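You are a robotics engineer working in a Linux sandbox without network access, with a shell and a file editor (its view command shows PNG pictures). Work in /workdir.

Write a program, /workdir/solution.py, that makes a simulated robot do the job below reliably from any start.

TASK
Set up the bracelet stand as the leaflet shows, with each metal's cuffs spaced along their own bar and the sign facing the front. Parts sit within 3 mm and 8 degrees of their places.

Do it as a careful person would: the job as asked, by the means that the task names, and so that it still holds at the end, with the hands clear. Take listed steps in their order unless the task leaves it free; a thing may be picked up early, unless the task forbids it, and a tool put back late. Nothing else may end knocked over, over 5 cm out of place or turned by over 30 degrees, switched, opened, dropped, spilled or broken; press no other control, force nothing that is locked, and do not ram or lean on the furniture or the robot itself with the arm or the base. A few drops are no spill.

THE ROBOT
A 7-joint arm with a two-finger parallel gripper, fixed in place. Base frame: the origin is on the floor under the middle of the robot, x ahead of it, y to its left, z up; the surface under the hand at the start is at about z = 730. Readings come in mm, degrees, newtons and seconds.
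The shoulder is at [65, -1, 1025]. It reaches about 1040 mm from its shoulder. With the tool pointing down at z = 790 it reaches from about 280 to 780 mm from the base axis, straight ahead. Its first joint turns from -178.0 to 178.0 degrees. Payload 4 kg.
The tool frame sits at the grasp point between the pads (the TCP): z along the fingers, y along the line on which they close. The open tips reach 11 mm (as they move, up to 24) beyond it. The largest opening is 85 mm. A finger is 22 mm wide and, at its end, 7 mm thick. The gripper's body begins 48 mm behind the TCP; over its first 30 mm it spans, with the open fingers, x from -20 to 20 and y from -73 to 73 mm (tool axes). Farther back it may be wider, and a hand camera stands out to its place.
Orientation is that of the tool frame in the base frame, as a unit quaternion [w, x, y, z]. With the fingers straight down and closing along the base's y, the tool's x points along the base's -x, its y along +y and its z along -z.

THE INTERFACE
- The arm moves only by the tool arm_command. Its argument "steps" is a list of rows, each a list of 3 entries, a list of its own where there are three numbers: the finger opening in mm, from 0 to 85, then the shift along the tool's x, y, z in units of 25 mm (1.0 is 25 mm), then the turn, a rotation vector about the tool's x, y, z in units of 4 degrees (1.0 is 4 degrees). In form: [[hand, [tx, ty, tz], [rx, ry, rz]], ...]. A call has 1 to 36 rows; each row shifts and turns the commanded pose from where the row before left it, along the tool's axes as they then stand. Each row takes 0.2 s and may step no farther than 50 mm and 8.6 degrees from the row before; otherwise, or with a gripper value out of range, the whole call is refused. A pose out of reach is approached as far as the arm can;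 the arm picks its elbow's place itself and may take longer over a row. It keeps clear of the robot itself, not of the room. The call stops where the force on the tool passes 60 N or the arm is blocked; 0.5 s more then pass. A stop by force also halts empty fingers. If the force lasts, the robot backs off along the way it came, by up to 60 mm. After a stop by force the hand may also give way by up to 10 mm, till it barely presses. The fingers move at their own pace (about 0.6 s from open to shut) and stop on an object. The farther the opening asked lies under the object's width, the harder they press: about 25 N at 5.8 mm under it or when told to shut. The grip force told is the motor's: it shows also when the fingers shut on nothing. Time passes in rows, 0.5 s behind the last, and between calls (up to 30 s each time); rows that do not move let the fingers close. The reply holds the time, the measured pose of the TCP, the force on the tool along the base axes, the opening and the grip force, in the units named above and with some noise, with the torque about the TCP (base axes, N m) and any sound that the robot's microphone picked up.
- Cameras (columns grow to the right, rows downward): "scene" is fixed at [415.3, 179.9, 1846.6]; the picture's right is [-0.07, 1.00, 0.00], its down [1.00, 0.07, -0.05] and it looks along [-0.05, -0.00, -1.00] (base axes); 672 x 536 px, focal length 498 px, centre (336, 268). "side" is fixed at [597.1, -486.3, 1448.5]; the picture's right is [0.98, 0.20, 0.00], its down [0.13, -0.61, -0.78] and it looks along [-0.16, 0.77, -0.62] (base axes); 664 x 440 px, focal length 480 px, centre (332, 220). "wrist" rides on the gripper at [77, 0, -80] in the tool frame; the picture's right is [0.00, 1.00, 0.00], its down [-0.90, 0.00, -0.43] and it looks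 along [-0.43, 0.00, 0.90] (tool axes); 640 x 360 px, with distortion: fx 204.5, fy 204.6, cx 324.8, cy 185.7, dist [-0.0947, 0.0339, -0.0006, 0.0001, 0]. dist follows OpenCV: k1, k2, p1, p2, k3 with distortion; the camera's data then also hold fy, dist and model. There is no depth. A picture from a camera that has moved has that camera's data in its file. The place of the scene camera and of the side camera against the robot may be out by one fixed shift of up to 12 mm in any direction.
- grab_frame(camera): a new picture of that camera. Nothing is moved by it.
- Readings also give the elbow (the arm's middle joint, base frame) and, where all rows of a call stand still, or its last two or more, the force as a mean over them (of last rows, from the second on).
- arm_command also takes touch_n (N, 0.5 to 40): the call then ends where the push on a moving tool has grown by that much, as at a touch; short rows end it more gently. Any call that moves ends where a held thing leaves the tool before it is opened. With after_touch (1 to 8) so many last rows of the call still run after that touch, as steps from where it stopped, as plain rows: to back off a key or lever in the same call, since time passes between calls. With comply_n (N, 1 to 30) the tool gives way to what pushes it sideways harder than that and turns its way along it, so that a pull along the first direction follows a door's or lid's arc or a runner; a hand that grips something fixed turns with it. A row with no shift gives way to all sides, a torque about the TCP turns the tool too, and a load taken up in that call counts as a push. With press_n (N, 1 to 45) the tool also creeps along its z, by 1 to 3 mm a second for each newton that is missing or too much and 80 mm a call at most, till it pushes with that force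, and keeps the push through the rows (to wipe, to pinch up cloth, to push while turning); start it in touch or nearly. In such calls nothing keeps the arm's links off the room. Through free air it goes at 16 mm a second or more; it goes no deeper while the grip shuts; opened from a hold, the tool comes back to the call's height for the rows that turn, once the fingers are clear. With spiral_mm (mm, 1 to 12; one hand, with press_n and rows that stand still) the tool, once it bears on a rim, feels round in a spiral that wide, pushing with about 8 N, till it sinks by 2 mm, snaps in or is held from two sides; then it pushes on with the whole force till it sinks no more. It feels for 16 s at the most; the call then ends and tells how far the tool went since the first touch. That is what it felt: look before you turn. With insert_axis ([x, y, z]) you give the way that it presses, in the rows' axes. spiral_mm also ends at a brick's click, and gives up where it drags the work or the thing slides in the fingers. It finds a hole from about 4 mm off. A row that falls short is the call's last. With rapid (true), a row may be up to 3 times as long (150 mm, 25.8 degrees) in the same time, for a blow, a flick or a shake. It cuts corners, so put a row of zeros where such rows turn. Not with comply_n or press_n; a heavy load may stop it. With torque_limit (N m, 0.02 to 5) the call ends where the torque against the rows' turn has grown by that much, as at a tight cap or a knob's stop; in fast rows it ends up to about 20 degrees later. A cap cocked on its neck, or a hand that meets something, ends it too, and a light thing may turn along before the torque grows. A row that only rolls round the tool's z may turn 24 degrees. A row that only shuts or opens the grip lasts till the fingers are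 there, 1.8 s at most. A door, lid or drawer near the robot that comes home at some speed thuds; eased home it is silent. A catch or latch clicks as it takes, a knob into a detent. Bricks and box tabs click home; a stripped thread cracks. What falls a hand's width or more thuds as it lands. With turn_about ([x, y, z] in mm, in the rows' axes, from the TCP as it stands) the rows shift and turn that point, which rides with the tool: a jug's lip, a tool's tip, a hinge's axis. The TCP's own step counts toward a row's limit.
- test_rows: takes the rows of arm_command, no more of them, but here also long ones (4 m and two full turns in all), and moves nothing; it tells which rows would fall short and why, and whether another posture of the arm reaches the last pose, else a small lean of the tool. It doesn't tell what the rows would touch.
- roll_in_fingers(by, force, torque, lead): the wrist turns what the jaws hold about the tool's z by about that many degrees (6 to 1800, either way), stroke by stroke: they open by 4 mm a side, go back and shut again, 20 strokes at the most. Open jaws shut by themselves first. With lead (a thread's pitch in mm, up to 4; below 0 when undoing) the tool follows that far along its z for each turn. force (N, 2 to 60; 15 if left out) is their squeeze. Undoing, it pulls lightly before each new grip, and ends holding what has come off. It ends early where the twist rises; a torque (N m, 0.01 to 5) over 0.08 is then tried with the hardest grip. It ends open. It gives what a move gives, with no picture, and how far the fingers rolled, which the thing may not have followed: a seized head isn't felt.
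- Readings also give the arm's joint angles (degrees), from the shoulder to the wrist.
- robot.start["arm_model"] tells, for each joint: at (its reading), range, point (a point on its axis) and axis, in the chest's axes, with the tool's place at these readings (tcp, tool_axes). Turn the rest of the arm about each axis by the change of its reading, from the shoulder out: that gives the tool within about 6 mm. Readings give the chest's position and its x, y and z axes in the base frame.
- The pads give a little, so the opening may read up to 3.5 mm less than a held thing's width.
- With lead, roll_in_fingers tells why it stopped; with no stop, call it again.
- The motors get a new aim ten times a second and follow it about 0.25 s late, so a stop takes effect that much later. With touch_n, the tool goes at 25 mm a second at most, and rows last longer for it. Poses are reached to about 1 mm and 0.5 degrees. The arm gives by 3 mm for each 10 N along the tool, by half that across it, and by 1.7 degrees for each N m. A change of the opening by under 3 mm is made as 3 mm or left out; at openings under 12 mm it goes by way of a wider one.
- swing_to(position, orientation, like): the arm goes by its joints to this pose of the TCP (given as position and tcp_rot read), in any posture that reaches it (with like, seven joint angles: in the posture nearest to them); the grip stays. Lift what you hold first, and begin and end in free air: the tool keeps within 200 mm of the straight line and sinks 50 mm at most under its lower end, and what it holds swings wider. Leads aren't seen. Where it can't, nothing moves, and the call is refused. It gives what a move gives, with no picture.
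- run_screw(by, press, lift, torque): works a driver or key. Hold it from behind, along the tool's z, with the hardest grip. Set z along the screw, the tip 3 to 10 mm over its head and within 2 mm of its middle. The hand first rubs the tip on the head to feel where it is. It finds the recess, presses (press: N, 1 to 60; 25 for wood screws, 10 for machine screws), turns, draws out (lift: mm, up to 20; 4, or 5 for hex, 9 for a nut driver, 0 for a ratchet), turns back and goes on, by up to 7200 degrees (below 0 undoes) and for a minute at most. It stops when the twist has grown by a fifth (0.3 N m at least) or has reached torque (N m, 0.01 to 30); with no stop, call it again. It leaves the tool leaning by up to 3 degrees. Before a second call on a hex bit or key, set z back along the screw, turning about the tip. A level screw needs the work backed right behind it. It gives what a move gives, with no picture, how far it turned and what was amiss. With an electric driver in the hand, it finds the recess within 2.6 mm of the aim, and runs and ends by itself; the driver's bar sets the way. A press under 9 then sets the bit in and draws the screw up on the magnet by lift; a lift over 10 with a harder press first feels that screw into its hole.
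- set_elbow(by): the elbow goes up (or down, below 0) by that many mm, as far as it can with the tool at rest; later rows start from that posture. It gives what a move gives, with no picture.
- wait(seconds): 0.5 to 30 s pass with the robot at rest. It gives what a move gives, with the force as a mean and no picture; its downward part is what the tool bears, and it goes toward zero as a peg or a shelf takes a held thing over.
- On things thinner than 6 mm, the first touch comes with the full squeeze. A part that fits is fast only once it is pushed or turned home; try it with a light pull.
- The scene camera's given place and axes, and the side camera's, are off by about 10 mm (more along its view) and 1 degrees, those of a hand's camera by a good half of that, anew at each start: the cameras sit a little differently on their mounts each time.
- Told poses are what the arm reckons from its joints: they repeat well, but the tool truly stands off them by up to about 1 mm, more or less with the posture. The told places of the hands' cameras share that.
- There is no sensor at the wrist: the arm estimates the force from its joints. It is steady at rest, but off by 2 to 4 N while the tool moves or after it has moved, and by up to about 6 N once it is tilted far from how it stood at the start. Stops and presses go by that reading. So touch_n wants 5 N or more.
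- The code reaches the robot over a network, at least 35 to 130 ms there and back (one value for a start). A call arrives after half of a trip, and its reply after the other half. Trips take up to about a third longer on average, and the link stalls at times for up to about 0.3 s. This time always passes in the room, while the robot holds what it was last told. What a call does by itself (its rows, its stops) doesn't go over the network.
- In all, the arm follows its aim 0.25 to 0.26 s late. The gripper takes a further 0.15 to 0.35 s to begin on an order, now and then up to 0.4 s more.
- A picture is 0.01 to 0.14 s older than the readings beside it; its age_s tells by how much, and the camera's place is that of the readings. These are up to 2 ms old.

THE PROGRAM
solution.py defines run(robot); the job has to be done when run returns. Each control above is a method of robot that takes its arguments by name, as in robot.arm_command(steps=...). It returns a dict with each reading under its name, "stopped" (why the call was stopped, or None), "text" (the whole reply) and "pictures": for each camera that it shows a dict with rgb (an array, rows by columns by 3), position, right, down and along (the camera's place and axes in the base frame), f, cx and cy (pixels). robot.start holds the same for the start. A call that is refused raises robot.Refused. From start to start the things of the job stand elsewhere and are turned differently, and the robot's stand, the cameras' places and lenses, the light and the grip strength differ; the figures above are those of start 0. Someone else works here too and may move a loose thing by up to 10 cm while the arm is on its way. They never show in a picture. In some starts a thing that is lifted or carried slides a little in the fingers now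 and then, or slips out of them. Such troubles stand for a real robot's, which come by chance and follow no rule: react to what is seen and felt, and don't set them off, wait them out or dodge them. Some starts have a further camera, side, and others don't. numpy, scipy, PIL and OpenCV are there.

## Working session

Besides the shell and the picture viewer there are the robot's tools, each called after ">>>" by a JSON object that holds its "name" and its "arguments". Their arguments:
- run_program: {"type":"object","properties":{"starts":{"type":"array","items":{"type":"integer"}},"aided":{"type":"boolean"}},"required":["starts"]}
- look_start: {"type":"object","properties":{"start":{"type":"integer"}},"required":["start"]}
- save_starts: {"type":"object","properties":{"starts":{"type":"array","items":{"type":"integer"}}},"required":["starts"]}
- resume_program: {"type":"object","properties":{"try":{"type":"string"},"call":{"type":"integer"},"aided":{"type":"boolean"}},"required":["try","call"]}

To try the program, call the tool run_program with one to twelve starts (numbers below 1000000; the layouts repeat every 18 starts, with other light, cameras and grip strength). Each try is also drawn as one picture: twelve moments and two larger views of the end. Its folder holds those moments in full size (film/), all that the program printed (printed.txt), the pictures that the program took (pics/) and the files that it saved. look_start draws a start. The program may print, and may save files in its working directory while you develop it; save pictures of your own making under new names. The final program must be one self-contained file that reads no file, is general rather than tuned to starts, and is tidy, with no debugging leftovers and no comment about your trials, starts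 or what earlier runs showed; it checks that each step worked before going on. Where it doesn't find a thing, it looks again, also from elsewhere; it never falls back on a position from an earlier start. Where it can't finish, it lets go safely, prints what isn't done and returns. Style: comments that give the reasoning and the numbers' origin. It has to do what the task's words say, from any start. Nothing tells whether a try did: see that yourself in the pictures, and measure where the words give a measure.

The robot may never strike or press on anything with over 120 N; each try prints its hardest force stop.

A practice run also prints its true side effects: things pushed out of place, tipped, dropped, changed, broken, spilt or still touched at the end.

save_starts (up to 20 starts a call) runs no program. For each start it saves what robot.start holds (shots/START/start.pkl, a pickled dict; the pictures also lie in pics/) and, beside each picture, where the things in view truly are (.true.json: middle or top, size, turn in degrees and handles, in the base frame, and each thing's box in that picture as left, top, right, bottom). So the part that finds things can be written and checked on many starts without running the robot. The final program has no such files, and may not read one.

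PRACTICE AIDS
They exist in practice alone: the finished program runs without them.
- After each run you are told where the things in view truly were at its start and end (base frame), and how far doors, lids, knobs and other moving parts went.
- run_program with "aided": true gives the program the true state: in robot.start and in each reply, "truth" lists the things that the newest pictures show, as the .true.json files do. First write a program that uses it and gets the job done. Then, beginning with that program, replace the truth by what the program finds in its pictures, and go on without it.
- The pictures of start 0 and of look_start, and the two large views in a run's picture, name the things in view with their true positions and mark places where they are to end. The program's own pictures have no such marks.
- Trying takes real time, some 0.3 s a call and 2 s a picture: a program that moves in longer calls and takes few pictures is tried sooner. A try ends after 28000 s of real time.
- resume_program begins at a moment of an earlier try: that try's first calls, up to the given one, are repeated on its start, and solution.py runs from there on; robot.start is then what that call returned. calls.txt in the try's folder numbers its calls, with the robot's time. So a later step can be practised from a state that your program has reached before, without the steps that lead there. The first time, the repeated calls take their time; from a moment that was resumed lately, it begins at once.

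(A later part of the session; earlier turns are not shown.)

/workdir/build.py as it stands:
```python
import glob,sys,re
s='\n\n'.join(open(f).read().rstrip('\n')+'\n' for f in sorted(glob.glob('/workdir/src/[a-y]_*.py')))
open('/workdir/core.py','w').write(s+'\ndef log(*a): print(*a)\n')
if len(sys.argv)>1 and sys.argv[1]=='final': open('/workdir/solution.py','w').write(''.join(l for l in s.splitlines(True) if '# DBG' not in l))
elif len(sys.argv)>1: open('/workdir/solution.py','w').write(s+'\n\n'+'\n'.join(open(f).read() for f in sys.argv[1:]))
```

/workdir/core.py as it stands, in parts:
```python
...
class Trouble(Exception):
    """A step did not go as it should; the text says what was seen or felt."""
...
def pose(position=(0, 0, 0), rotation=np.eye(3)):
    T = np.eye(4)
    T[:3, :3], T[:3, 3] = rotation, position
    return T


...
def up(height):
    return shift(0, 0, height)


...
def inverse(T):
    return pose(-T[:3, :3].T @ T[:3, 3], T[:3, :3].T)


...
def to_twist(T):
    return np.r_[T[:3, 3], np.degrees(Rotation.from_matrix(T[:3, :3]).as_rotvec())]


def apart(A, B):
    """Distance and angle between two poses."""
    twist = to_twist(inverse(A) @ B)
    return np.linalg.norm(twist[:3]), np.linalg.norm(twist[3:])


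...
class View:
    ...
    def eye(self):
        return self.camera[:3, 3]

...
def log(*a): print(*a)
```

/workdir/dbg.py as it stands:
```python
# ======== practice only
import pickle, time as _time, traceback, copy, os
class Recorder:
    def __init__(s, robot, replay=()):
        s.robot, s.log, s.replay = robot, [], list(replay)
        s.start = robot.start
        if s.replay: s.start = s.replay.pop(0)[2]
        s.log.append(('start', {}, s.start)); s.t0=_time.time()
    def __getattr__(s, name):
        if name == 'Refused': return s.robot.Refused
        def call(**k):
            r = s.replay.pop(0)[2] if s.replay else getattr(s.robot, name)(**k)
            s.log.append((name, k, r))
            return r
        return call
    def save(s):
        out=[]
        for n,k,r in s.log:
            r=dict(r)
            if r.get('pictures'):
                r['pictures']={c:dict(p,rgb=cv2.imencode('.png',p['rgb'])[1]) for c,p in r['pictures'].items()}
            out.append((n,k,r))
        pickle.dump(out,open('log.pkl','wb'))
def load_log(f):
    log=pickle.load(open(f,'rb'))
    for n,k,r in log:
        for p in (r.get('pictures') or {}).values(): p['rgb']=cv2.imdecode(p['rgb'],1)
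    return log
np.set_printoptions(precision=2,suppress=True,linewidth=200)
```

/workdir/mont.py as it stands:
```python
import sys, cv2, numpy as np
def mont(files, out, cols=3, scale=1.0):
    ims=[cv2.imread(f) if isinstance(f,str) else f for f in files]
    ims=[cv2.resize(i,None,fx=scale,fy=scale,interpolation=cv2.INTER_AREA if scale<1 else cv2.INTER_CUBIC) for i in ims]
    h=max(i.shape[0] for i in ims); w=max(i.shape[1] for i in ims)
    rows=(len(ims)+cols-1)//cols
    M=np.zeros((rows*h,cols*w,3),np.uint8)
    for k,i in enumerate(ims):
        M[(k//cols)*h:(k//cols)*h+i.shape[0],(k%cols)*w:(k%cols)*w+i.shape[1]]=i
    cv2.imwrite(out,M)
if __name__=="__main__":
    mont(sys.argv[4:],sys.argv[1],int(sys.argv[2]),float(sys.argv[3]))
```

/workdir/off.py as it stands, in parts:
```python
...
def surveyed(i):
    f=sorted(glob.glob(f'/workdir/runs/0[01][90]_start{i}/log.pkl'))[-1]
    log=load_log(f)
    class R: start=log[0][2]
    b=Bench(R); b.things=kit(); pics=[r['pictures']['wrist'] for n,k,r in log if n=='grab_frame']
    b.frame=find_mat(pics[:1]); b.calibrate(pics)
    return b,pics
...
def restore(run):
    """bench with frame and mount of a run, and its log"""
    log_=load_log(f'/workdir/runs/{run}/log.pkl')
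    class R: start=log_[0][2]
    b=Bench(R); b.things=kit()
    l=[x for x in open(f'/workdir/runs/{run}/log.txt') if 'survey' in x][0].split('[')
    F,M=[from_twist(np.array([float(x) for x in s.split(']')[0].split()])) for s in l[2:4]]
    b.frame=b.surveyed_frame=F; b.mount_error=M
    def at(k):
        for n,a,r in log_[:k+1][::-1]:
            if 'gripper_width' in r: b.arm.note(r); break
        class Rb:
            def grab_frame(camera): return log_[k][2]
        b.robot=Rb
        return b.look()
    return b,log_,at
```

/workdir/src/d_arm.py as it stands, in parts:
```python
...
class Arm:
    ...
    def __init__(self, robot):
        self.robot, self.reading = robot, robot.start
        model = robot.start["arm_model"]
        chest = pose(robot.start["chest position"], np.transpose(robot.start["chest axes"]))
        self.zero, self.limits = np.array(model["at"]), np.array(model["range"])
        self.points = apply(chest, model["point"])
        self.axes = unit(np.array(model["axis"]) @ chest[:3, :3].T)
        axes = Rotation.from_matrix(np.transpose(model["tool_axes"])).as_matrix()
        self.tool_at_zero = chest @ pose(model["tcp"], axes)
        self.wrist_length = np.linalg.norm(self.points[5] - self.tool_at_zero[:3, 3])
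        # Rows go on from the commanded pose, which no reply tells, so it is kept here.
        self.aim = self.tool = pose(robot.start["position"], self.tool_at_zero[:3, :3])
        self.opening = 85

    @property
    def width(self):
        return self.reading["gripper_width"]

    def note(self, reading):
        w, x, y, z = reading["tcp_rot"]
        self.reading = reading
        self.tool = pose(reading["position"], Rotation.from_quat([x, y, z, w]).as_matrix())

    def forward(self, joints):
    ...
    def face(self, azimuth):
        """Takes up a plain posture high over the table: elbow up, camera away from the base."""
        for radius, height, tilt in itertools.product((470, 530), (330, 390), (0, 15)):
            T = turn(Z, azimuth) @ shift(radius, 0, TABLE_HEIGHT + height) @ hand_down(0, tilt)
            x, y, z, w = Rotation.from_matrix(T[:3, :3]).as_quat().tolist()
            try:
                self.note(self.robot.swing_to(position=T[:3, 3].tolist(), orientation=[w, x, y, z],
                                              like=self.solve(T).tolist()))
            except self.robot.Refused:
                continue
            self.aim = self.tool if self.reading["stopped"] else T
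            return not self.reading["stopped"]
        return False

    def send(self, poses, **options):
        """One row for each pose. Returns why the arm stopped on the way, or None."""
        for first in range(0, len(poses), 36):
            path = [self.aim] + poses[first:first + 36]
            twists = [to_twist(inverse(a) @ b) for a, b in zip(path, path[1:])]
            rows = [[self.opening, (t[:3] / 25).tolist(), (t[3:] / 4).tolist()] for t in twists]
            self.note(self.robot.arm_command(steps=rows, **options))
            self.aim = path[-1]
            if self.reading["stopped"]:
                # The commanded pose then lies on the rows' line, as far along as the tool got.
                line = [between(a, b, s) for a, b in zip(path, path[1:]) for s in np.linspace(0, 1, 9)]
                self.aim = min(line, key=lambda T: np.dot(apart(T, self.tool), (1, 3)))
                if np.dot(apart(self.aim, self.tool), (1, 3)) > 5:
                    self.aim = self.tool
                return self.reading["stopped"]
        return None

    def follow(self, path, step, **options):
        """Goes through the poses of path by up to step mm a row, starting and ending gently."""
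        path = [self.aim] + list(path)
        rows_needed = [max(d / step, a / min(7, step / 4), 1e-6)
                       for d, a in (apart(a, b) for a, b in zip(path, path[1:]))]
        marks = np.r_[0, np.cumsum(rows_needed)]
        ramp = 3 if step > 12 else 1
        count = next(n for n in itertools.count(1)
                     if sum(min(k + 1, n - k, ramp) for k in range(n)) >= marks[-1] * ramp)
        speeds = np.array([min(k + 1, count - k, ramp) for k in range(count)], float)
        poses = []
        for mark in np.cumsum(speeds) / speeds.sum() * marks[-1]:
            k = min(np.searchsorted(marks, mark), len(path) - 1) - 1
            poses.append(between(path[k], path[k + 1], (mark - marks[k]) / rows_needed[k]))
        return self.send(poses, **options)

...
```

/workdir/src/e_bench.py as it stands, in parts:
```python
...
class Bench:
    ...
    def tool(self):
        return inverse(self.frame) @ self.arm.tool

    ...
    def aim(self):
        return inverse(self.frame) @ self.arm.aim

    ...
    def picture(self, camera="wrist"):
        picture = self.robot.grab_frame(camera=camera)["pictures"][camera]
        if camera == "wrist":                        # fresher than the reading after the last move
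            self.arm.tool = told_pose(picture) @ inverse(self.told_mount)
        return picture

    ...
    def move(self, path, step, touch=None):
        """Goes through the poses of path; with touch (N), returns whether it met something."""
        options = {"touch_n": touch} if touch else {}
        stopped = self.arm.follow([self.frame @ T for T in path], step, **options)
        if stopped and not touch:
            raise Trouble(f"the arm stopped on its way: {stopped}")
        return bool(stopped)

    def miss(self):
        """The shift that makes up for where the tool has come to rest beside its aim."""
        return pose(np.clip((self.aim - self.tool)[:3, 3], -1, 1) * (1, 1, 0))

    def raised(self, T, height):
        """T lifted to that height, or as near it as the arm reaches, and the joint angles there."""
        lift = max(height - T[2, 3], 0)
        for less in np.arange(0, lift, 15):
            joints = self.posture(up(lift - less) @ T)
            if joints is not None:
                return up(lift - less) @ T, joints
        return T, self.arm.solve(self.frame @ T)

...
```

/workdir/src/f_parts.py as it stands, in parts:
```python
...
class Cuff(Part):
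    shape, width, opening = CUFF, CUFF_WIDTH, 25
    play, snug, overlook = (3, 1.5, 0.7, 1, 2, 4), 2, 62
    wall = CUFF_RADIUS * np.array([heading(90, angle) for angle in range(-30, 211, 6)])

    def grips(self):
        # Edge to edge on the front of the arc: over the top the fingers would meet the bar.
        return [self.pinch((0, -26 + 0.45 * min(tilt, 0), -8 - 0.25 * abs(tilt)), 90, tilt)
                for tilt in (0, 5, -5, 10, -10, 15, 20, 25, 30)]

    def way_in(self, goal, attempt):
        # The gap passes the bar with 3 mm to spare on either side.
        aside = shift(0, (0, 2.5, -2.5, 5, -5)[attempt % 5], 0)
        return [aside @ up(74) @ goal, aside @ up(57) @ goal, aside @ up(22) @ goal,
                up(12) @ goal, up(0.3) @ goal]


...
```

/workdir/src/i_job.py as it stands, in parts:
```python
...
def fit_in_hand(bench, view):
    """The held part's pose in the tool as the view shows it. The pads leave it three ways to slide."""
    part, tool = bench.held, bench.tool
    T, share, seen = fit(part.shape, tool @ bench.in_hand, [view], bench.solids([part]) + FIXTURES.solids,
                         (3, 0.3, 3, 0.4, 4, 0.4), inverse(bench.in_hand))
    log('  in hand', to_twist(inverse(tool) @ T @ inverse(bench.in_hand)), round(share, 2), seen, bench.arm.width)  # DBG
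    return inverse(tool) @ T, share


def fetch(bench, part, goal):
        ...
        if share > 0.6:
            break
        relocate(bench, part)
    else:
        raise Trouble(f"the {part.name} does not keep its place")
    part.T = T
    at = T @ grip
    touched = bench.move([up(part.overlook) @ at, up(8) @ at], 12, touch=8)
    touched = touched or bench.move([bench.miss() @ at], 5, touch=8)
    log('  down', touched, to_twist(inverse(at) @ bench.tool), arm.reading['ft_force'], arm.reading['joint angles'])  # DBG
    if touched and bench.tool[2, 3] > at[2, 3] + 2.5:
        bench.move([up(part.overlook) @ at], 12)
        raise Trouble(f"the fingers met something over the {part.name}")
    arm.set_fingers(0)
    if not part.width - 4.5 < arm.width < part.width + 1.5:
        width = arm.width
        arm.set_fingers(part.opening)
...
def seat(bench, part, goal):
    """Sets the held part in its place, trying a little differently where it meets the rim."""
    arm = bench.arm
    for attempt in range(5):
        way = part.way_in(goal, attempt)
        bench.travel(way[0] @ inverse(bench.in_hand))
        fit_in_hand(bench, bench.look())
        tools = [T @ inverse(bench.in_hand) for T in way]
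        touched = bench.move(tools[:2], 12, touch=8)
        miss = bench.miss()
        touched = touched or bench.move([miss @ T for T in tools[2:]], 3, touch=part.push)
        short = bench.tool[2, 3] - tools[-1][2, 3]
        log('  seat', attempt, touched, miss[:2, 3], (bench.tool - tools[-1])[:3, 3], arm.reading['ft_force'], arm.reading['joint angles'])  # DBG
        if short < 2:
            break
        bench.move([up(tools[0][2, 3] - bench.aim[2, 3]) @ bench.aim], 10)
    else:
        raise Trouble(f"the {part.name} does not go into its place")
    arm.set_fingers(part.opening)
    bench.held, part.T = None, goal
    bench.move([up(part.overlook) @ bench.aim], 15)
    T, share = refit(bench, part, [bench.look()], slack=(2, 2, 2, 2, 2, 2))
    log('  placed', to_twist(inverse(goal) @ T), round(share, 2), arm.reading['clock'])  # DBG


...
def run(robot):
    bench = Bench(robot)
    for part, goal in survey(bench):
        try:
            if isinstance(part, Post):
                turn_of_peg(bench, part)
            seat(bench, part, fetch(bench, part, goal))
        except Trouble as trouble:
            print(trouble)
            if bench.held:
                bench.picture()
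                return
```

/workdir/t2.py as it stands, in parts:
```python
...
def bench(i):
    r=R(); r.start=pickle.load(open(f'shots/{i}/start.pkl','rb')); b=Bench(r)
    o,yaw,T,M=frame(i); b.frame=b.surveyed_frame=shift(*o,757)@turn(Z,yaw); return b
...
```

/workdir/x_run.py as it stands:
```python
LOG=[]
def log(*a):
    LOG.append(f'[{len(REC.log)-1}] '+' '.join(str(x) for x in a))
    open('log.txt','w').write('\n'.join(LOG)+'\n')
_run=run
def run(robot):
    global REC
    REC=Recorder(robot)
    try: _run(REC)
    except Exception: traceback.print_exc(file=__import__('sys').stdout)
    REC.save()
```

View /workdir/v/a.png

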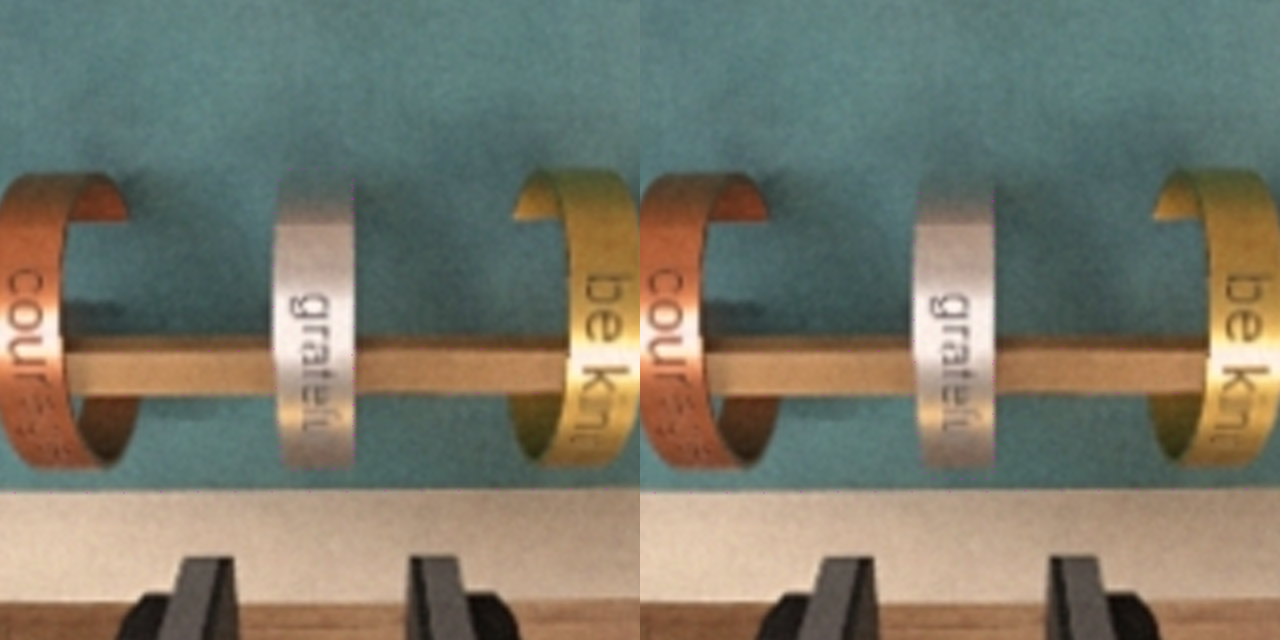

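```bash
cd /workdir && python3 - <<'E'
import re
p='src/d_arm.py'; s=open(p).read()
s=s.replace("""        # Rows go on from the commanded pose, which no reply tells, so it is kept here.
        self.aim = self.tool = pose(robot.start["position"], self.tool_at_zero[:3, :3])
""","""        self.tool = pose(robot.start["position"], self.tool_at_zero[:3, :3])
""")
s=s.replace("""            self.aim = self.tool if self.reading["stopped"] else T
""","")
a=s.index("    def send("); b=s.index("    def follow(")
s=s[:a]+'''    def send(self, poses, **options):
        """One row for each pose. Returns why the arm stopped on the way, or None.

        Rows start from the measured pose, which makes up for the friction that has left the tool
        some tenths of a mm beside its last aim.
        """
        for first in range(0, len(poses), 36):
            path = ([self.tool] + poses)[first:first + 37]
            twists = [to_twist(inverse(a) @ b) for a, b in zip(path, path[1:])]
            rows = [[self.opening, (t[:3] / 25).tolist(), (t[3:] / 4).tolist()] for t in twists]
            self.note(self.robot.arm_command(steps=rows, **options))
            if self.reading["stopped"]:
                break
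        return self.reading["stopped"]

'''+s[b:]
s=s.replace("self.aim","self.tool")
open(p,'w').write(s)
p='src/e_bench.py'; s=open(p).read()
a=s.index("    @property\n    def aim"); b=s.index("    @property\n    def mount")
s=s[:a]+s[b:]
a=s.index("    def miss("); b=s.index("    def raised(")
s=s[:a]+s[b:]
s=s.replace("self.aim","self.tool")
s=s.replace("""        if apart(lifted, self.tool)[0] > 1:""","""        if apart(lifted, self.tool)[0] > 3:""").replace("""        if apart(goal, self.tool)[0] > 1:""","""        if apart(goal, self.tool)[0] > 3:""")
s=s.replace("""        if stopped and not touch:
            raise""","""        if stopped and self.held and "left the tool" in stopped:
            raise Trouble(f"the {self.held.name} slipped out of the fingers")
        if stopped and not touch:
            raise""")
open(p,'w').write(s)
p='src/i_job.py'; s=open(p).read()
s=s.replace("bench.miss() @ at","at").replace("        miss = bench.miss()\n","").replace("[miss @ T for T in tools[2:]]","tools[2:]").replace("miss[:2, 3], ","")
s=s.replace("bench.move([up(part.overlook) @ bench.aim], 15)","bench.move([up(part.overlook) @ tools[-1]], 15)").replace("bench.aim","bench.tool")
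s=s.replace("""            print(trouble)
            if bench.held:
                bench.picture()
                return""","""            print(trouble, part.name, bench.tool[:3, 3].round(), bench.arm.reading['clock'], len(REC.log))
            bench.picture()
            if bench.held or not isinstance(part, (Ring, Cuff)):
                return""")
open(p,'w').write(s)
p='src/f_parts.py'; s=open(p).read()
s=s.replace("play, snug, overlook = (3, 1.5, 0.7, 1, 2, 4), 2, 62","twins, play, snug, overlook = (np.eye(4),), (3, 0.3, 0.3, 0.5, 2, 4), 2, 62")
open(p,'w').write(s)
E
python3 build.py dbg.py x_run.py; python3 -c "import solution"
```

```text
(no output)
```

>>> {"name": "run_program", "arguments": {"starts": [1,2,3,4,5,6,7,9]}}

```text
start 1: the program ran to its end; ended at 513 s after 308 calls; force stops 0; side effects: none; picture: runs/012_start1/film.png
truly, at the start (base frame, mm): stepped side middle [252.0, 583.0, 811.0], turned -45.0 degrees; stepped side middle [286.0, 549.0, 811.0], turned -45.0 degrees; velvet bar middle [316.0, 506.0, 751.0], turned 45.0 degrees; velvet bar middle [355.0, 467.0, 751.0], turned 45.0 degrees; velvet bar middle [394.0, 428.0, 751.0], turned 45.0 degrees; copper cuff middle [728.0, 52.0, 776.0], turned -45.0 degrees; copper cuff middle [623.0, 15.0, 776.0], turned -45.0 degrees; copper cuff middle [832.0, 88.0, 776.0], turned -45.0 degrees; brass cuff middle [691.0, -53.0, 776.0], turned -45.0 degrees; brass cuff middle [694.0, 86.0, 776.0], turned -45.0 degrees; brass cuff middle [798.0, 122.0, 776.0], turned -45.0 degrees; aluminium cuff middle [764.0, 156.0, 776.0], turned -45.0 degrees; aluminium cuff middle [762.0, 18.0, 776.0], turned -45.0 degrees; aluminium cuff middle [657.0, -19.0, 776.0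], turned -45.0 degrees; shop sign middle [230.0, 363.0, 760.0], turned -45.0 degrees; ring post middle [375.0, 148.0, 767.0], turned -104.0 degrees
truly, at the end (base frame, mm): stepped side middle [398.0, 337.0, 816.0], turned -45.0 degrees; stepped side middle [540.0, 196.0, 816.0], turned -45.0 degrees; velvet bar middle [513.0, 310.0, 878.0], turned -45.0 degrees; velvet bar middle [469.0, 267.0, 848.0], turned -45.0 degrees; velvet bar middle [425.0, 223.0, 818.0], turned -45.0 degrees; copper cuff middle [425.0, 222.0, 805.0], turned -45.0 degrees; copper cuff middle [387.0, 260.0, 805.0], turned -45.0 degrees; copper cuff middle [464.0, 183.0, 805.0], turned -45.0 degrees; brass cuff middle [430.0, 304.0, 835.0], turned -45.0 degrees; brass cuff middle [469.0, 266.0, 835.0], turned -45.0 degrees; brass cuff middle [508.0, 227.0, 835.0], turned -45.0 degrees; aluminium cuff middle [551.0, 272.0, 865.0], turned -43.0 degrees; aluminium cuff middle [513.0, 309.0, 865.0], turned -45.0 degrees; aluminium cuff middle [473.0, 349.0, 865.0], turned -45.0 degrees; shop sign middle [396.0, 193.0, 765.0], turned -45.0 degrees; ring post middle [554.0, 126.0, 782.0], turned -135.0 degrees
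the ring is not where it was ring [234. -93.  64.] 471.0 280
the fingers closed to 0 mm on the ring ring [273. 205.  51.] 485.3 290

start 2: the program ran to its end; ended at 102 s after 54 calls; force stops 0; side effects: none; picture: runs/012_start2/film.png
truly, at the start (base frame, mm): stepped side middle [182.0, 583.0, 811.0], turned -45.0 degrees; stepped side middle [216.0, 549.0, 811.0], turned -45.0 degrees; velvet bar middle [245.0, 506.0, 751.0], turned 45.0 degrees; velvet bar middle [284.0, 467.0, 751.0], turned 45.0 degrees; velvet bar middle [323.0, 428.0, 751.0], turned 45.0 degrees; copper cuff middle [657.0, 52.0, 776.0], turned -45.0 degrees; copper cuff middle [552.0, 15.0, 776.0], turned -45.0 degrees; copper cuff middle [762.0, 88.0, 776.0], turned -45.0 degrees; brass cuff middle [620.0, -53.0, 776.0], turned -45.0 degrees; brass cuff middle [623.0, 86.0, 776.0], turned -45.0 degrees; brass cuff middle [728.0, 122.0, 776.0], turned -45.0 degrees; aluminium cuff middle [694.0, 156.0, 776.0], turned -45.0 degrees; aluminium cuff middle [691.0, 18.0, 776.0], turned -45.0 degrees; aluminium cuff middle [586.0, -19.0, 776.0], turned -45.0 degrees; shop sign middle [159.0, 363.0, 760.0], turned -45.0 degrees; ring post middle [663.0, 230.0, 776.0], turned -20.0 degrees
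truly, at the end (base frame, mm): stepped side middle [328.0, 338.0, 816.0], turned -45.0 degrees; stepped side middle [469.0, 196.0, 816.0], turned -45.0 degrees; velvet bar middle [245.0, 506.0, 751.0], turned 45.0 degrees; velvet bar middle [284.0, 467.0, 751.0], turned 45.0 degrees; velvet bar middle [348.0, 445.0, 751.0], turned 45.0 degrees; copper cuff middle [657.0, 52.0, 776.0], turned -45.0 degrees; copper cuff middle [552.0, 15.0, 776.0], turned -45.0 degrees; copper cuff middle [762.0, 88.0, 776.0], turned -45.0 degrees; brass cuff middle [620.0, -53.0, 776.0], turned -45.0 degrees; brass cuff middle [623.0, 86.0, 776.0], turned -45.0 degrees; brass cuff middle [728.0, 122.0, 776.0], turned -45.0 degrees; aluminium cuff middle [694.0, 156.0, 776.0], turned -45.0 degrees; aluminium cuff middle [691.0, 18.0, 776.0], turned -45.0 degrees; aluminium cuff middle [586.0, -19.0, 776.0], turned -45.0 degrees; shop sign middle [159.0, 363.0, 760.0], turned -45.0 degrees; ring post middle [663.0, 230.0, 776.0], turned -20.0 degrees
the bar is not where it was bar [-168.  110.   66.] 102.2 54

start 3: the program ran to its end; ended at 152 s after 85 calls; force stops 0; side effects: none; picture: runs/012_start3/film.png
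truly, at the start (base frame, mm): stepped side middle [252.0, 654.0, 811.0], turned -45.0 degrees; stepped side middle [286.0, 620.0, 811.0], turned -45.0 degrees; velvet bar middle [316.0, 576.0, 751.0], turned 45.0 degrees; velvet bar middle [355.0, 537.0, 751.0], turned 45.0 degrees; velvet bar middle [394.0, 499.0, 751.0], turned 45.0 degrees; copper cuff middle [728.0, 122.0, 776.0], turned -45.0 degrees; copper cuff middle [623.0, 86.0, 776.0], turned -45.0 degrees; copper cuff middle [832.0, 159.0, 776.0], turned -45.0 degrees; brass cuff middle [691.0, 18.0, 776.0], turned -45.0 degrees; brass cuff middle [694.0, 156.0, 776.0], turned -45.0 degrees; brass cuff middle [798.0, 193.0, 776.0], turned -45.0 degrees; aluminium cuff middle [764.0, 227.0, 776.0], turned -45.0 degrees; aluminium cuff middle [762.0, 88.0, 776.0], turned -45.0 degrees; aluminium cuff middle [657.0, 52.0, 776.0], turned -45.0 degrees; shop sign middle [230.0, 433.0, 760.0], turned -45.0 degrees; ring post middle [593.0, 444.0, 776.0], turned 62.0 degrees
truly, at the end (base frame, mm): stepped side middle [399.0, 409.0, 816.0], turned -45.0 degrees; stepped side middle [540.0, 267.0, 816.0], turned -45.0 degrees; velvet bar middle [378.0, 559.0, 751.0], turned 100.0 degrees; velvet bar middle [470.0, 338.0, 848.0], turned -45.0 degrees; velvet bar middle [426.0, 295.0, 818.0], turned -45.0 degrees; copper cuff middle [728.0, 122.0, 776.0], turned -45.0 degrees; copper cuff middle [623.0, 86.0, 776.0], turned -45.0 degrees; copper cuff middle [832.0, 159.0, 776.0], turned -45.0 degrees; brass cuff middle [691.0, 18.0, 776.0], turned -45.0 degrees; brass cuff middle [694.0, 156.0, 776.0], turned -45.0 degrees; brass cuff middle [798.0, 193.0, 776.0], turned -45.0 degrees; aluminium cuff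 middle [764.0, 227.0, 776.0], turned -45.0 degrees; aluminium cuff middle [762.0, 88.0, 776.0], turned -45.0 degrees; aluminium cuff middle [657.0, 52.0, 776.0], turned -45.0 degrees; shop sign middle [230.0, 433.0, 760.0], turned -45.0 degrees; ring post middle [593.0, 444.0, 776.0], turned 62.0 degrees
the bar is not where it was bar [-277.   86.   66.] 151.4 85

start 4: the program ran to its end; ended at 292 s after 174 calls; force stops 0; side effects: none; picture: runs/012_start4/film.png
truly, at the start (base frame, mm): stepped side middle [182.0, 654.0, 811.0], turned -45.0 degrees; stepped side middle [216.0, 620.0, 811.0], turned -45.0 degrees; velvet bar middle [245.0, 576.0, 751.0], turned 45.0 degrees; velvet bar middle [284.0, 537.0, 751.0], turned 45.0 degrees; velvet bar middle [323.0, 499.0, 751.0], turned 45.0 degrees; copper cuff middle [657.0, 122.0, 776.0], turned -45.0 degrees; copper cuff middle [552.0, 86.0, 776.0], turned -45.0 degrees; copper cuff middle [762.0, 159.0, 776.0], turned -45.0 degrees; brass cuff middle [620.0, 18.0, 776.0], turned -45.0 degrees; brass cuff middle [623.0, 156.0, 776.0], turned -45.0 degrees; brass cuff middle [728.0, 193.0, 776.0], turned -45.0 degrees; aluminium cuff middle [694.0, 227.0, 776.0], turned -45.0 degrees; aluminium cuff middle [691.0, 88.0, 776.0], turned -45.0 degrees; aluminium cuff middle [586.0, 52.0, 776.0], turned -45.0 degrees; shop sign middle [159.0, 433.0, 760.0], turned -45.0 degrees; ring post middle [416.0, 105.0, 767.0], turned -86.0 degrees
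truly, at the end (base frame, mm): stepped side middle [324.0, 404.0, 816.0], turned -46.0 degrees; stepped side middle [465.0, 261.0, 816.0], turned -46.0 degrees; velvet bar middle [439.0, 375.0, 878.0], turned -46.0 degrees; velvet bar middle [394.0, 333.0, 848.0], turned -46.0 degrees; velvet bar middle [349.0, 289.0, 818.0], turned -46.0 degrees; copper cuff middle [650.0, 113.0, 776.0], turned -46.0 degrees; copper cuff middle [544.0, 78.0, 776.0], turned -46.0 degrees; copper cuff middle [755.0, 149.0, 776.0], turned -46.0 degrees; brass cuff middle [355.0, 371.0, 835.0], turned -46.0 degrees; brass cuff middle [622.0, 144.0, 775.0], turned -43.0 degrees; brass cuff middle [721.0, 183.0, 776.0], turned -46.0 degrees; aluminium cuff middle [477.0, 336.0, 865.0], turned -46.0 degrees; aluminium cuff middle [439.0, 375.0, 865.0], turned -46.0 degrees; aluminium cuff middle [399.0, 414.0, 865.0], turned -46.0 degrees; shop sign middle [157.0, 432.0, 760.0], turned -46.0 degrees; ring post middle [416.0, 105.0, 767.0], turned -86.0 degrees
the brass cuff slipped out of the fingers brass cuff [287.   4. 170.] 292.2 174

start 5: the program ran to its end; ended at 509 s after 308 calls; force stops 0; side effects: none; picture: runs/012_start5/film.png
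truly, at the start (base frame, mm): stepped side middle [491.0, 184.0, 811.0], turned -90.0 degrees; stepped side middle [491.0, 136.0, 811.0], turned -90.0 degrees; velvet bar middle [481.0, 84.0, 751.0], turned 0.0 degrees; velvet bar middle [481.0, 29.0, 751.0], turned 0.0 degrees; velvet bar middle [481.0, -26.0, 751.0], turned 0.0 degrees; copper cuff middle [451.0, -528.0, 776.0], turned -90.0 degrees; copper cuff middle [351.0, -480.0, 776.0], turned -90.0 degrees; copper cuff middle [551.0, -576.0, 776.0], turned -90.0 degrees; brass cuff middle [351.0, -576.0, 776.0], turned -90.0 degrees; brass cuff middle [451.0, -480.0, 776.0], turned -90.0 degrees; brass cuff middle [551.0, -528.0, 776.0], turned -90.0 degrees; aluminium cuff middle [551.0, -480.0, 776.0], turned -90.0 degrees; aluminium cuff middle [451.0, -576.0, 776.0], turned -90.0 degrees; aluminium cuff middle [351.0, -528.0, 776.0], turned -90.0 degrees; shop sign middle [319.0, 44.0, 760.0], turned -90.0 degrees; ring post middle [590.0, -177.0, 776.0], turned -14.0 degrees
truly, at the end (base frame, mm): stepped side middle [421.0, -93.0, 816.0], turned -90.0 degrees; stepped side middle [421.0, -293.0, 816.0], turned -90.0 degrees; velvet bar middle [483.0, -192.0, 878.0], turned -90.0 degrees; velvet bar middle [421.0, -194.0, 848.0], turned -90.0 degrees; velvet bar middle [359.0, -193.0, 818.0], turned -90.0 degrees; copper cuff middle [359.0, -193.0, 805.0], turned -90.0 degrees; copper cuff middle [359.0, -139.0, 805.0], turned -90.0 degrees; copper cuff middle [359.0, -248.0, 805.0], turned -90.0 degrees; brass cuff middle [421.0, -138.0, 835.0], turned -89.0 degrees; brass cuff middle [420.0, -193.0, 835.0], turned -90.0 degrees; brass cuff middle [420.0, -248.0, 835.0], turned -90.0 degrees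; aluminium cuff middle [482.0, -248.0, 865.0], turned -90.0 degrees; aluminium cuff middle [482.0, -193.0, 865.0], turned -90.0 degrees; aluminium cuff middle [482.0, -139.0, 865.0], turned -90.0 degrees; shop sign middle [317.0, -193.0, 765.0], turned -90.0 degrees; ring post middle [381.0, -353.0, 782.0], turned -90.0 degrees
there is no room to grip the ring ring [158. -41.  93.] 482.8 290

start 6: the program ran to its end; ended at 179 s after 96 calls; force stops 0; side effects: none; picture: runs/012_start6/film.png
truly, at the start (base frame, mm): stepped side middle [441.0, 284.0, 811.0], turned -90.0 degrees; stepped side middle [441.0, 236.0, 811.0], turned -90.0 degrees; velvet bar middle [431.0, 184.0, 751.0], turned 0.0 degrees; velvet bar middle [431.0, 129.0, 751.0], turned 0.0 degrees; velvet bar middle [431.0, 74.0, 751.0], turned 0.0 degrees; copper cuff middle [401.0, -428.0, 776.0], turned -90.0 degrees; copper cuff middle [301.0, -380.0, 776.0], turned -90.0 degrees; copper cuff middle [501.0, -476.0, 776.0], turned -90.0 degrees; brass cuff middle [301.0, -476.0, 776.0], turned -90.0 degrees; brass cuff middle [401.0, -380.0, 776.0], turned -90.0 degrees; brass cuff middle [501.0, -428.0, 776.0], turned -90.0 degrees; aluminium cuff middle [501.0, -380.0, 776.0], turned -90.0 degrees; aluminium cuff middle [401.0, -476.0, 776.0], turned -90.0 degrees; aluminium cuff middle [301.0, -428.0, 776.0], turned -90.0 degrees; shop sign middle [269.0, 144.0, 760.0], turned -90.0 degrees; ring post middle [532.0, -329.0, 776.0], turned 55.0 degrees
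truly, at the end (base frame, mm): stepped side middle [371.0, 7.0, 816.0], turned -90.0 degrees; stepped side middle [371.0, -193.0, 816.0], turned -90.0 degrees; velvet bar middle [518.0, 56.0, 751.0], turned -34.0 degrees; velvet bar middle [370.0, -93.0, 848.0], turned -90.0 degrees; velvet bar middle [309.0, -92.0, 818.0], turned -90.0 degrees; copper cuff middle [401.0, -428.0, 776.0], turned -90.0 degrees; copper cuff middle [301.0, -380.0, 776.0], turned -90.0 degrees; copper cuff middle [501.0, -476.0, 776.0], turned -90.0 degrees; brass cuff middle [301.0, -476.0, 776.0], turned -90.0 degrees; brass cuff middle [401.0, -380.0, 776.0], turned -90.0 degrees; brass cuff middle [501.0, -428.0, 776.0], turned -90.0 degrees; aluminium cuff middle [501.0, -380.0, 776.0], turned -90.0 degrees; aluminium cuff middle [401.0, -476.0, 776.0], turned -90.0 degrees; aluminium cuff middle [301.0, -428.0, 776.0], turned -90.0 degrees; shop sign middle [269.0, 144.0, 760.0], turned -90.0 degrees; ring post middle [532.0, -329.0, 776.0], turned 55.0 degrees
the bar slipped out of the fingers bar [-114.  101.  177.] 178.6 96

start 7: the program ran to its end; ended at 166 s after 93 calls; force stops 0; side effects: none; picture: runs/012_start7/film.png
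truly, at the start (base frame, mm): stepped side middle [491.0, 334.0, 811.0], turned -90.0 degrees; stepped side middle [491.0, 286.0, 811.0], turned -90.0 degrees; velvet bar middle [481.0, 234.0, 751.0], turned 0.0 degrees; velvet bar middle [481.0, 179.0, 751.0], turned 0.0 degrees; velvet bar middle [481.0, 124.0, 751.0], turned 0.0 degrees; copper cuff middle [451.0, -378.0, 776.0], turned -90.0 degrees; copper cuff middle [351.0, -330.0, 776.0], turned -90.0 degrees; copper cuff middle [551.0, -426.0, 776.0], turned -90.0 degrees; brass cuff middle [351.0, -426.0, 776.0], turned -90.0 degrees; brass cuff middle [451.0, -330.0, 776.0], turned -90.0 degrees; brass cuff middle [551.0, -378.0, 776.0], turned -90.0 degrees; aluminium cuff middle [551.0, -330.0, 776.0], turned -90.0 degrees; aluminium cuff middle [451.0, -426.0, 776.0], turned -90.0 degrees; aluminium cuff middle [351.0, -378.0, 776.0], turned -90.0 degrees; shop sign middle [319.0, 194.0, 760.0], turned -90.0 degrees; ring post middle [643.0, 92.0, 767.0], turned -41.0 degrees
truly, at the end (base frame, mm): stepped side middle [421.0, 57.0, 816.0], turned -90.0 degrees; stepped side middle [422.0, -143.0, 816.0], turned -90.0 degrees; velvet bar middle [506.0, 173.0, 751.0], turned 51.0 degrees; velvet bar middle [421.0, -42.0, 848.0], turned -90.0 degrees; velvet bar middle [359.0, -43.0, 818.0], turned -90.0 degrees; copper cuff middle [451.0, -378.0, 776.0], turned -90.0 degrees; copper cuff middle [351.0, -330.0, 776.0], turned -90.0 degrees; copper cuff middle [551.0, -426.0, 776.0], turned -90.0 degrees; brass cuff middle [351.0, -426.0, 776.0], turned -90.0 degrees; brass cuff middle [451.0, -330.0, 776.0], turned -90.0 degrees; brass cuff middle [551.0, -378.0, 776.0], turned -90.0 degrees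; aluminium cuff middle [551.0, -330.0, 776.0], turned -90.0 degrees; aluminium cuff middle [451.0, -426.0, 776.0], turned -90.0 degrees; aluminium cuff middle [351.0, -378.0, 776.0], turned -90.0 degrees; shop sign middle [319.0, 194.0, 760.0], turned -90.0 degrees; ring post middle [643.0, 92.0, 767.0], turned -41.0 degrees
the fingers closed to 0 mm on the bar bar [-277.   86.   66.] 165.7 93

start 9: the program ran to its end; ended at 522 s after 319 calls; force stops 0; side effects: none; picture: runs/012_start9/film.png
truly, at the start (base frame, mm): stepped side middle [217.0, 619.0, 811.0], turned -45.0 degrees; stepped side middle [251.0, 585.0, 811.0], turned -45.0 degrees; velvet bar middle [281.0, 541.0, 751.0], turned 45.0 degrees; velvet bar middle [320.0, 502.0, 751.0], turned 45.0 degrees; velvet bar middle [359.0, 463.0, 751.0], turned 45.0 degrees; copper cuff middle [692.0, 87.0, 776.0], turned -45.0 degrees; copper cuff middle [588.0, 50.0, 776.0], turned -45.0 degrees; copper cuff middle [797.0, 124.0, 776.0], turned -45.0 degrees; brass cuff middle [655.0, -18.0, 776.0], turned -45.0 degrees; brass cuff middle [658.0, 121.0, 776.0], turned -45.0 degrees; brass cuff middle [763.0, 158.0, 776.0], turned -45.0 degrees; aluminium cuff middle [729.0, 192.0, 776.0], turned -45.0 degrees; aluminium cuff middle [726.0, 53.0, 776.0], turned -45.0 degrees; aluminium cuff middle [622.0, 16.0, 776.0], turned -45.0 degrees; shop sign middle [194.0, 398.0, 760.0], turned -45.0 degrees; ring post middle [510.0, 560.0, 767.0], turned 20.0 degrees
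truly, at the end (base frame, mm): stepped side middle [364.0, 374.0, 816.0], turned -45.0 degrees; stepped side middle [505.0, 232.0, 816.0], turned -45.0 degrees; velvet bar middle [478.0, 346.0, 878.0], turned -45.0 degrees; velvet bar middle [435.0, 303.0, 848.0], turned -45.0 degrees; velvet bar middle [391.0, 259.0, 818.0], turned -45.0 degrees; copper cuff middle [391.0, 259.0, 805.0], turned -44.0 degrees; copper cuff middle [352.0, 297.0, 805.0], turned -44.0 degrees; copper cuff middle [429.0, 220.0, 805.0], turned -45.0 degrees; brass cuff middle [396.0, 341.0, 835.0], turned -44.0 degrees; brass cuff middle [435.0, 303.0, 835.0], turned -44.0 degrees; brass cuff middle [474.0, 264.0, 835.0], turned -45.0 degrees; aluminium cuff middle [517.0, 308.0, 865.0], turned -44.0 degrees; aluminium cuff middle [477.0, 347.0, 865.0], turned -44.0 degrees; aluminium cuff middle [439.0, 385.0, 865.0], turned -44.0 degrees; shop sign middle [361.0, 229.0, 765.0], turned -45.0 degrees; ring post middle [520.0, 161.0, 782.0], turned -45.0 degrees
the ring is not where it was ring [259. 210.  55.] 468.6 283
```

```bash
cd /workdir && grep -v "down False\|in hand" runs/012_start4/log.txt | sed 's/  */ /g' | cut -c1-130; for i in 1 5 9; do grep -A9 "ring room" runs/012_start$i/log.txt | grep -v "sign" | sed 's/  */ /g' | cut -c1-150 | head -8; echo; done
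```

```text
[18] survey 0.9543687333742582 [398.14 338.27 756.72 0.04 0.07 -44.96] [ 1.9 -0.71 -2.48 -0.31 -0.54 -0.62]
[20] side room 4.8 at [-328.77 69.95 -5.55 -0.02 0.06 0.01] moved [ 0.5 0.01 -0.1 0.03 0.01 0.05] 0.87
[29] seat 0 False [0.77 0.52 0.6 ] [0.1, 1.2, 0.5] [28.0, 32.0, -5.4, 102.6, 1.1, 35.9, 11.8]
[32] placed [ 0.14 0.24 0.79 -0.02 0.17 -0.04] 0.89 72.8
[34] side room 4.8 at [-377.58 69.85 -5.06 0.03 0.47 0.1 ] moved [-0.81 -0.27 0.46 -0.04 0.75 0.41] 0.9
[43] seat 0 False [0.1 0.31 0.8 ] [0.3, -0.4, -0.4] [53.6, 37.0, -4.3, 91.0, 3.2, 52.0, -14.0]
[46] placed [ 0.41 0.31 1.5 0.07 -0.18 -0.07] 0.88 95.9
[49] bar room 4.6 at [-167.33 60.07 -5.88 0. 0.05 89.92] moved [-0.24 0.34 0.23 -1.03 0.01 -0.06] 0.91
[60] seat 0 False [-0.14 -0.38 1.04] [-0.9, 1.1, 0.7] [49.4, 31.4, 16.5, 108.9, -13.1, 41.8, -70.5]
[63] placed [-1.78 -0.77 1.01 -0.2 -0.72 -0.14] 0.89 119.9
[67] bar room 4.6 at [-222.14 60.35 -5.92 -0.01 0.22 89.93] moved [-0.04 0.03 0.21 -1.58 0.03 -0.11] 0.93
[78] seat 0 False [-0.36 -0.11 0.62] [1.4, 1.4, 1.4] [53.5, 34.2, 18.2, 95.9, -13.5, 51.8, -75.0]
[81] placed [-1.24 -0.47 0.98 -0.17 -0.06 -0.22] 0.96 147.3
[85] bar room 4.6 at [-277.27 60.33 -6.25 0.44 0.62 89.93] moved [ 0.04 0.01 0.31 -0.42 0.1 -0.03] 0.93
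[95] seat 0 False [-0.22 0.31 0.18] [0.2, 1.0, 0.7] [51.3, 39.1, 16.1, 79.7, -11.6, 62.8, -78.2]
[98] placed [ 0.64 -0.28 1.1 -0.16 -0.04 0.17] 0.97 172.9
[101] aluminium cuff room 4.8 at [334.92 -70.03 17.23 0.04 0.16 -0.15] moved [ 0.45 -0.11 0.04 -0. 0.22 0.1 ] 0.88
[111] seat 0 False [-0.12 -0.39 0.64] [-0.1, 1.3, 0.9] [46.0, 37.4, -8.5, 85.9, 6.4, 57.1, -10.8]
[114] placed [ 0.05 -2.7 0.54 -0.04 -0.88 0.61] 0.97 199.7
[117] aluminium cuff room 4.8 at [382.97 29.93 17.65 0.04 0.22 -0.12] moved [ 0.23 0.02 -0.01 -0. -0.35 -0.28] 0.92
[127] seat 0 False [0.49 0.64 0.55] [-0.1, 1.6, 1.2] [39.9, 37.0, -8.1, 86.7, 5.8, 56.3, -4.9]
[130] placed [ 1.22 -0.7 0.2 -0.07 -1.34 0.46] 0.98 226.2
[133] aluminium cuff room 4.9 at [286.96 130.18 17.63 0.04 0.04 -0.16] moved [-0.03 0.02 -0.03 -0. 0.61 -0.04] 1.0
[143] seat 0 False [-0.45 0.54 0.8 ] [0.1, 1.5, 0.7] [33.6, 37.6, -8.6, 85.6, 6.1, 57.2, 1.5]
[146] placed [ 0.43 -0.03 0.83 -0.02 -1.25 0.64] 1.0 250.4
[149] brass cuff room 4.8 at [383.16 -70.02 17.2 -0.02 -0.37 -0.04] moved [ 0.24 -0.09 0.02 -0. -0.23 0.07] 0.98
[160] seat 0 False [0.1 0.31 0.74] [0.1, 0.1, 0.5] [44.6, 33.9, -10.7, 100.4, 8.4, 46.5, -14.1]
[163] placed [-0.19 2.4 -0.56 -0.04 0.01 0.01] 0.85 277.9
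[167] brass cuff room 4.8 at [287.69 30.09 17.48 0.07 -1.51 0.5 ] moved [ 0.99 0.01 -0.01 -0. -1.69 1.13] 1.0
[279] ring room 4.5 at [237.49 -89.81 -14.03 0. 0. 45. ] moved [ 2.31 0.65 -0. 0.01 0. -0. ] 0.55
[284] ring room 4.6 at [274.31 209.5 -22.99 -0.01 0.02 75. ] moved [-1.54 -1.21 -0.01 0. 0.02 -0. ] 0.72
[286] down False [ 0.9 -0.04 -0.08 0.06 0.06 0.2 ] [-3.8, 1.0, 1.5] [12.0, 70.3, -7.2, 41.7, 2.1, 50.9, 15.2]
[296] down False [ 0.6 0.17 -0.28 -0.15 -0.26 -0.11] [-3.0, 0.0, 1.4] [64.9, 33.1, 6.0, 115.9, -7.3, 31.8, -98.9]
[298] in hand [ 0.64 0.45 -4.53 -0.18 3.73 -0.5 ] 0.84 81 5.9
[303] in hand [-0.04 0.82 -1.91 -0.44 -0.4 -0.07] 0.98 60 5.9
[305] seat 0 False [-0.25 0.26 0.26] [-2.1, 0.4, 0.5] [34.0, 31.7, 11.8, 114.9, -11.4, 34.7, -59.7]
[308] placed [ 0.28 0.31 -0.26 -0.24 0.22 -0.23] 1.0 512.8

[277] ring room 4.6 at [193.85 135.22 -13.88 0. -0.01 -15. ] moved [-0.33 0.06 -0.02 0. -0.01 -0. ] 0.81
[279] down False [-0.59 1.09 0.67 0.03 0.07 0.01] [0.6, -1.8, -1.5] [-26.2, 57.3, 14.5, 69.4, -3.4, 50.7, -69.1]
[281] in hand [-1.12 0.28 0.91 -0.19 -0.29 -0.01] 0.88 42 22.1
[284] in hand [-1.08 0.26 1.01 -0.18 -0.83 -0.01] 0.85 67 22.1
[286] seat 0 False [ 0.42 -0.49 1.01] [-0.2, 0.4, 1.3] [-40.2, 36.9, 6.3, 109.7, 2.8, 24.7, -32.3]
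[289] placed [ 2.64 -3.3 -0.13 0.18 -0. -0.01] 0.74 482.8
[296] down False [-0.12 0.23 0.45 -0.15 -0.01 -0.06] [0.2, -3.4, 0.4] [2.4, 24.4, -1.8, 139.1, 3.2, 17.1, -97.1]
[298] in hand [ 0.78 0.21 -1.33 -0.23 1.25 -0.15] 0.89 62 6.0

[282] ring room 4.5 at [259.95 210.97 -22.98 0.01 0.01 75. ] moved [-0.6 0.21 0.01 0.01 0. -0. ] 0.59
[287] ring room 4.6 at [519.79 92.42 -22.9 -0.01 0.02 45. ] moved [-0.86 0.49 -0.01 0. 0.02 0. ] 0.73
[289] down False [-0.35 0.35 -0.18 -0.02 -0.03 0.17] [-1.1, 0.6, -1.6] [-3.2, 75.1, -13.8, 31.1, 15.3, 56.8, -4.9]
[291] in hand [-0.84 0.03 3.53 -0.01 -2.36 -0. ] 0.75 56 22.0
[296] in hand [ 1.25 0.08 1.72 -0.06 -5.65 -0.01] 0.52 54 22.0
[298] seat 0 False [-0.88 0.57 0.83] [-0.2, 1.7, -1.4] [-5.4, 38.9, -22.9, 110.7, 2.2, 20.7, 46.8]
[301] placed [ 0.09 -1.06 0.13 0.17 0.03 -0. ] 0.78 495.2
[307] down False [-0.44 0.18 0.17 0.07 0.14 0.21] [-2.0, 2.0, -0.4] [70.6, 34.4, 3.8, 112.4, -3.7, 33.7, -109.7]
```

```bash
cd /workdir && cat > t10.py <<'E'
from off import *
ims=[]
for run in ('012_start1','012_start9','012_start2','012_start3','012_start4','012_start6','012_start7'):
    L=load_log(f'runs/{run}/log.pkl')
    ks={'012_start1':[279,286,290],'012_start9':[282],'012_start7':[87,92]}.get(run,[len(L)-1])
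    for k in ks:
        while L[k][0]!='grab_frame': k-=1
        im=L[k][2]['pictures']['wrist']['rgb'][...,::-1].copy(); cv2.putText(im,f'{run} {k}',(5,20),0,0.7,(0,0,255),2); ims.append(im)
mont(ims,'v/a.png',3,0.75)
E
python3 t10.py
```

```text
(no output)
```

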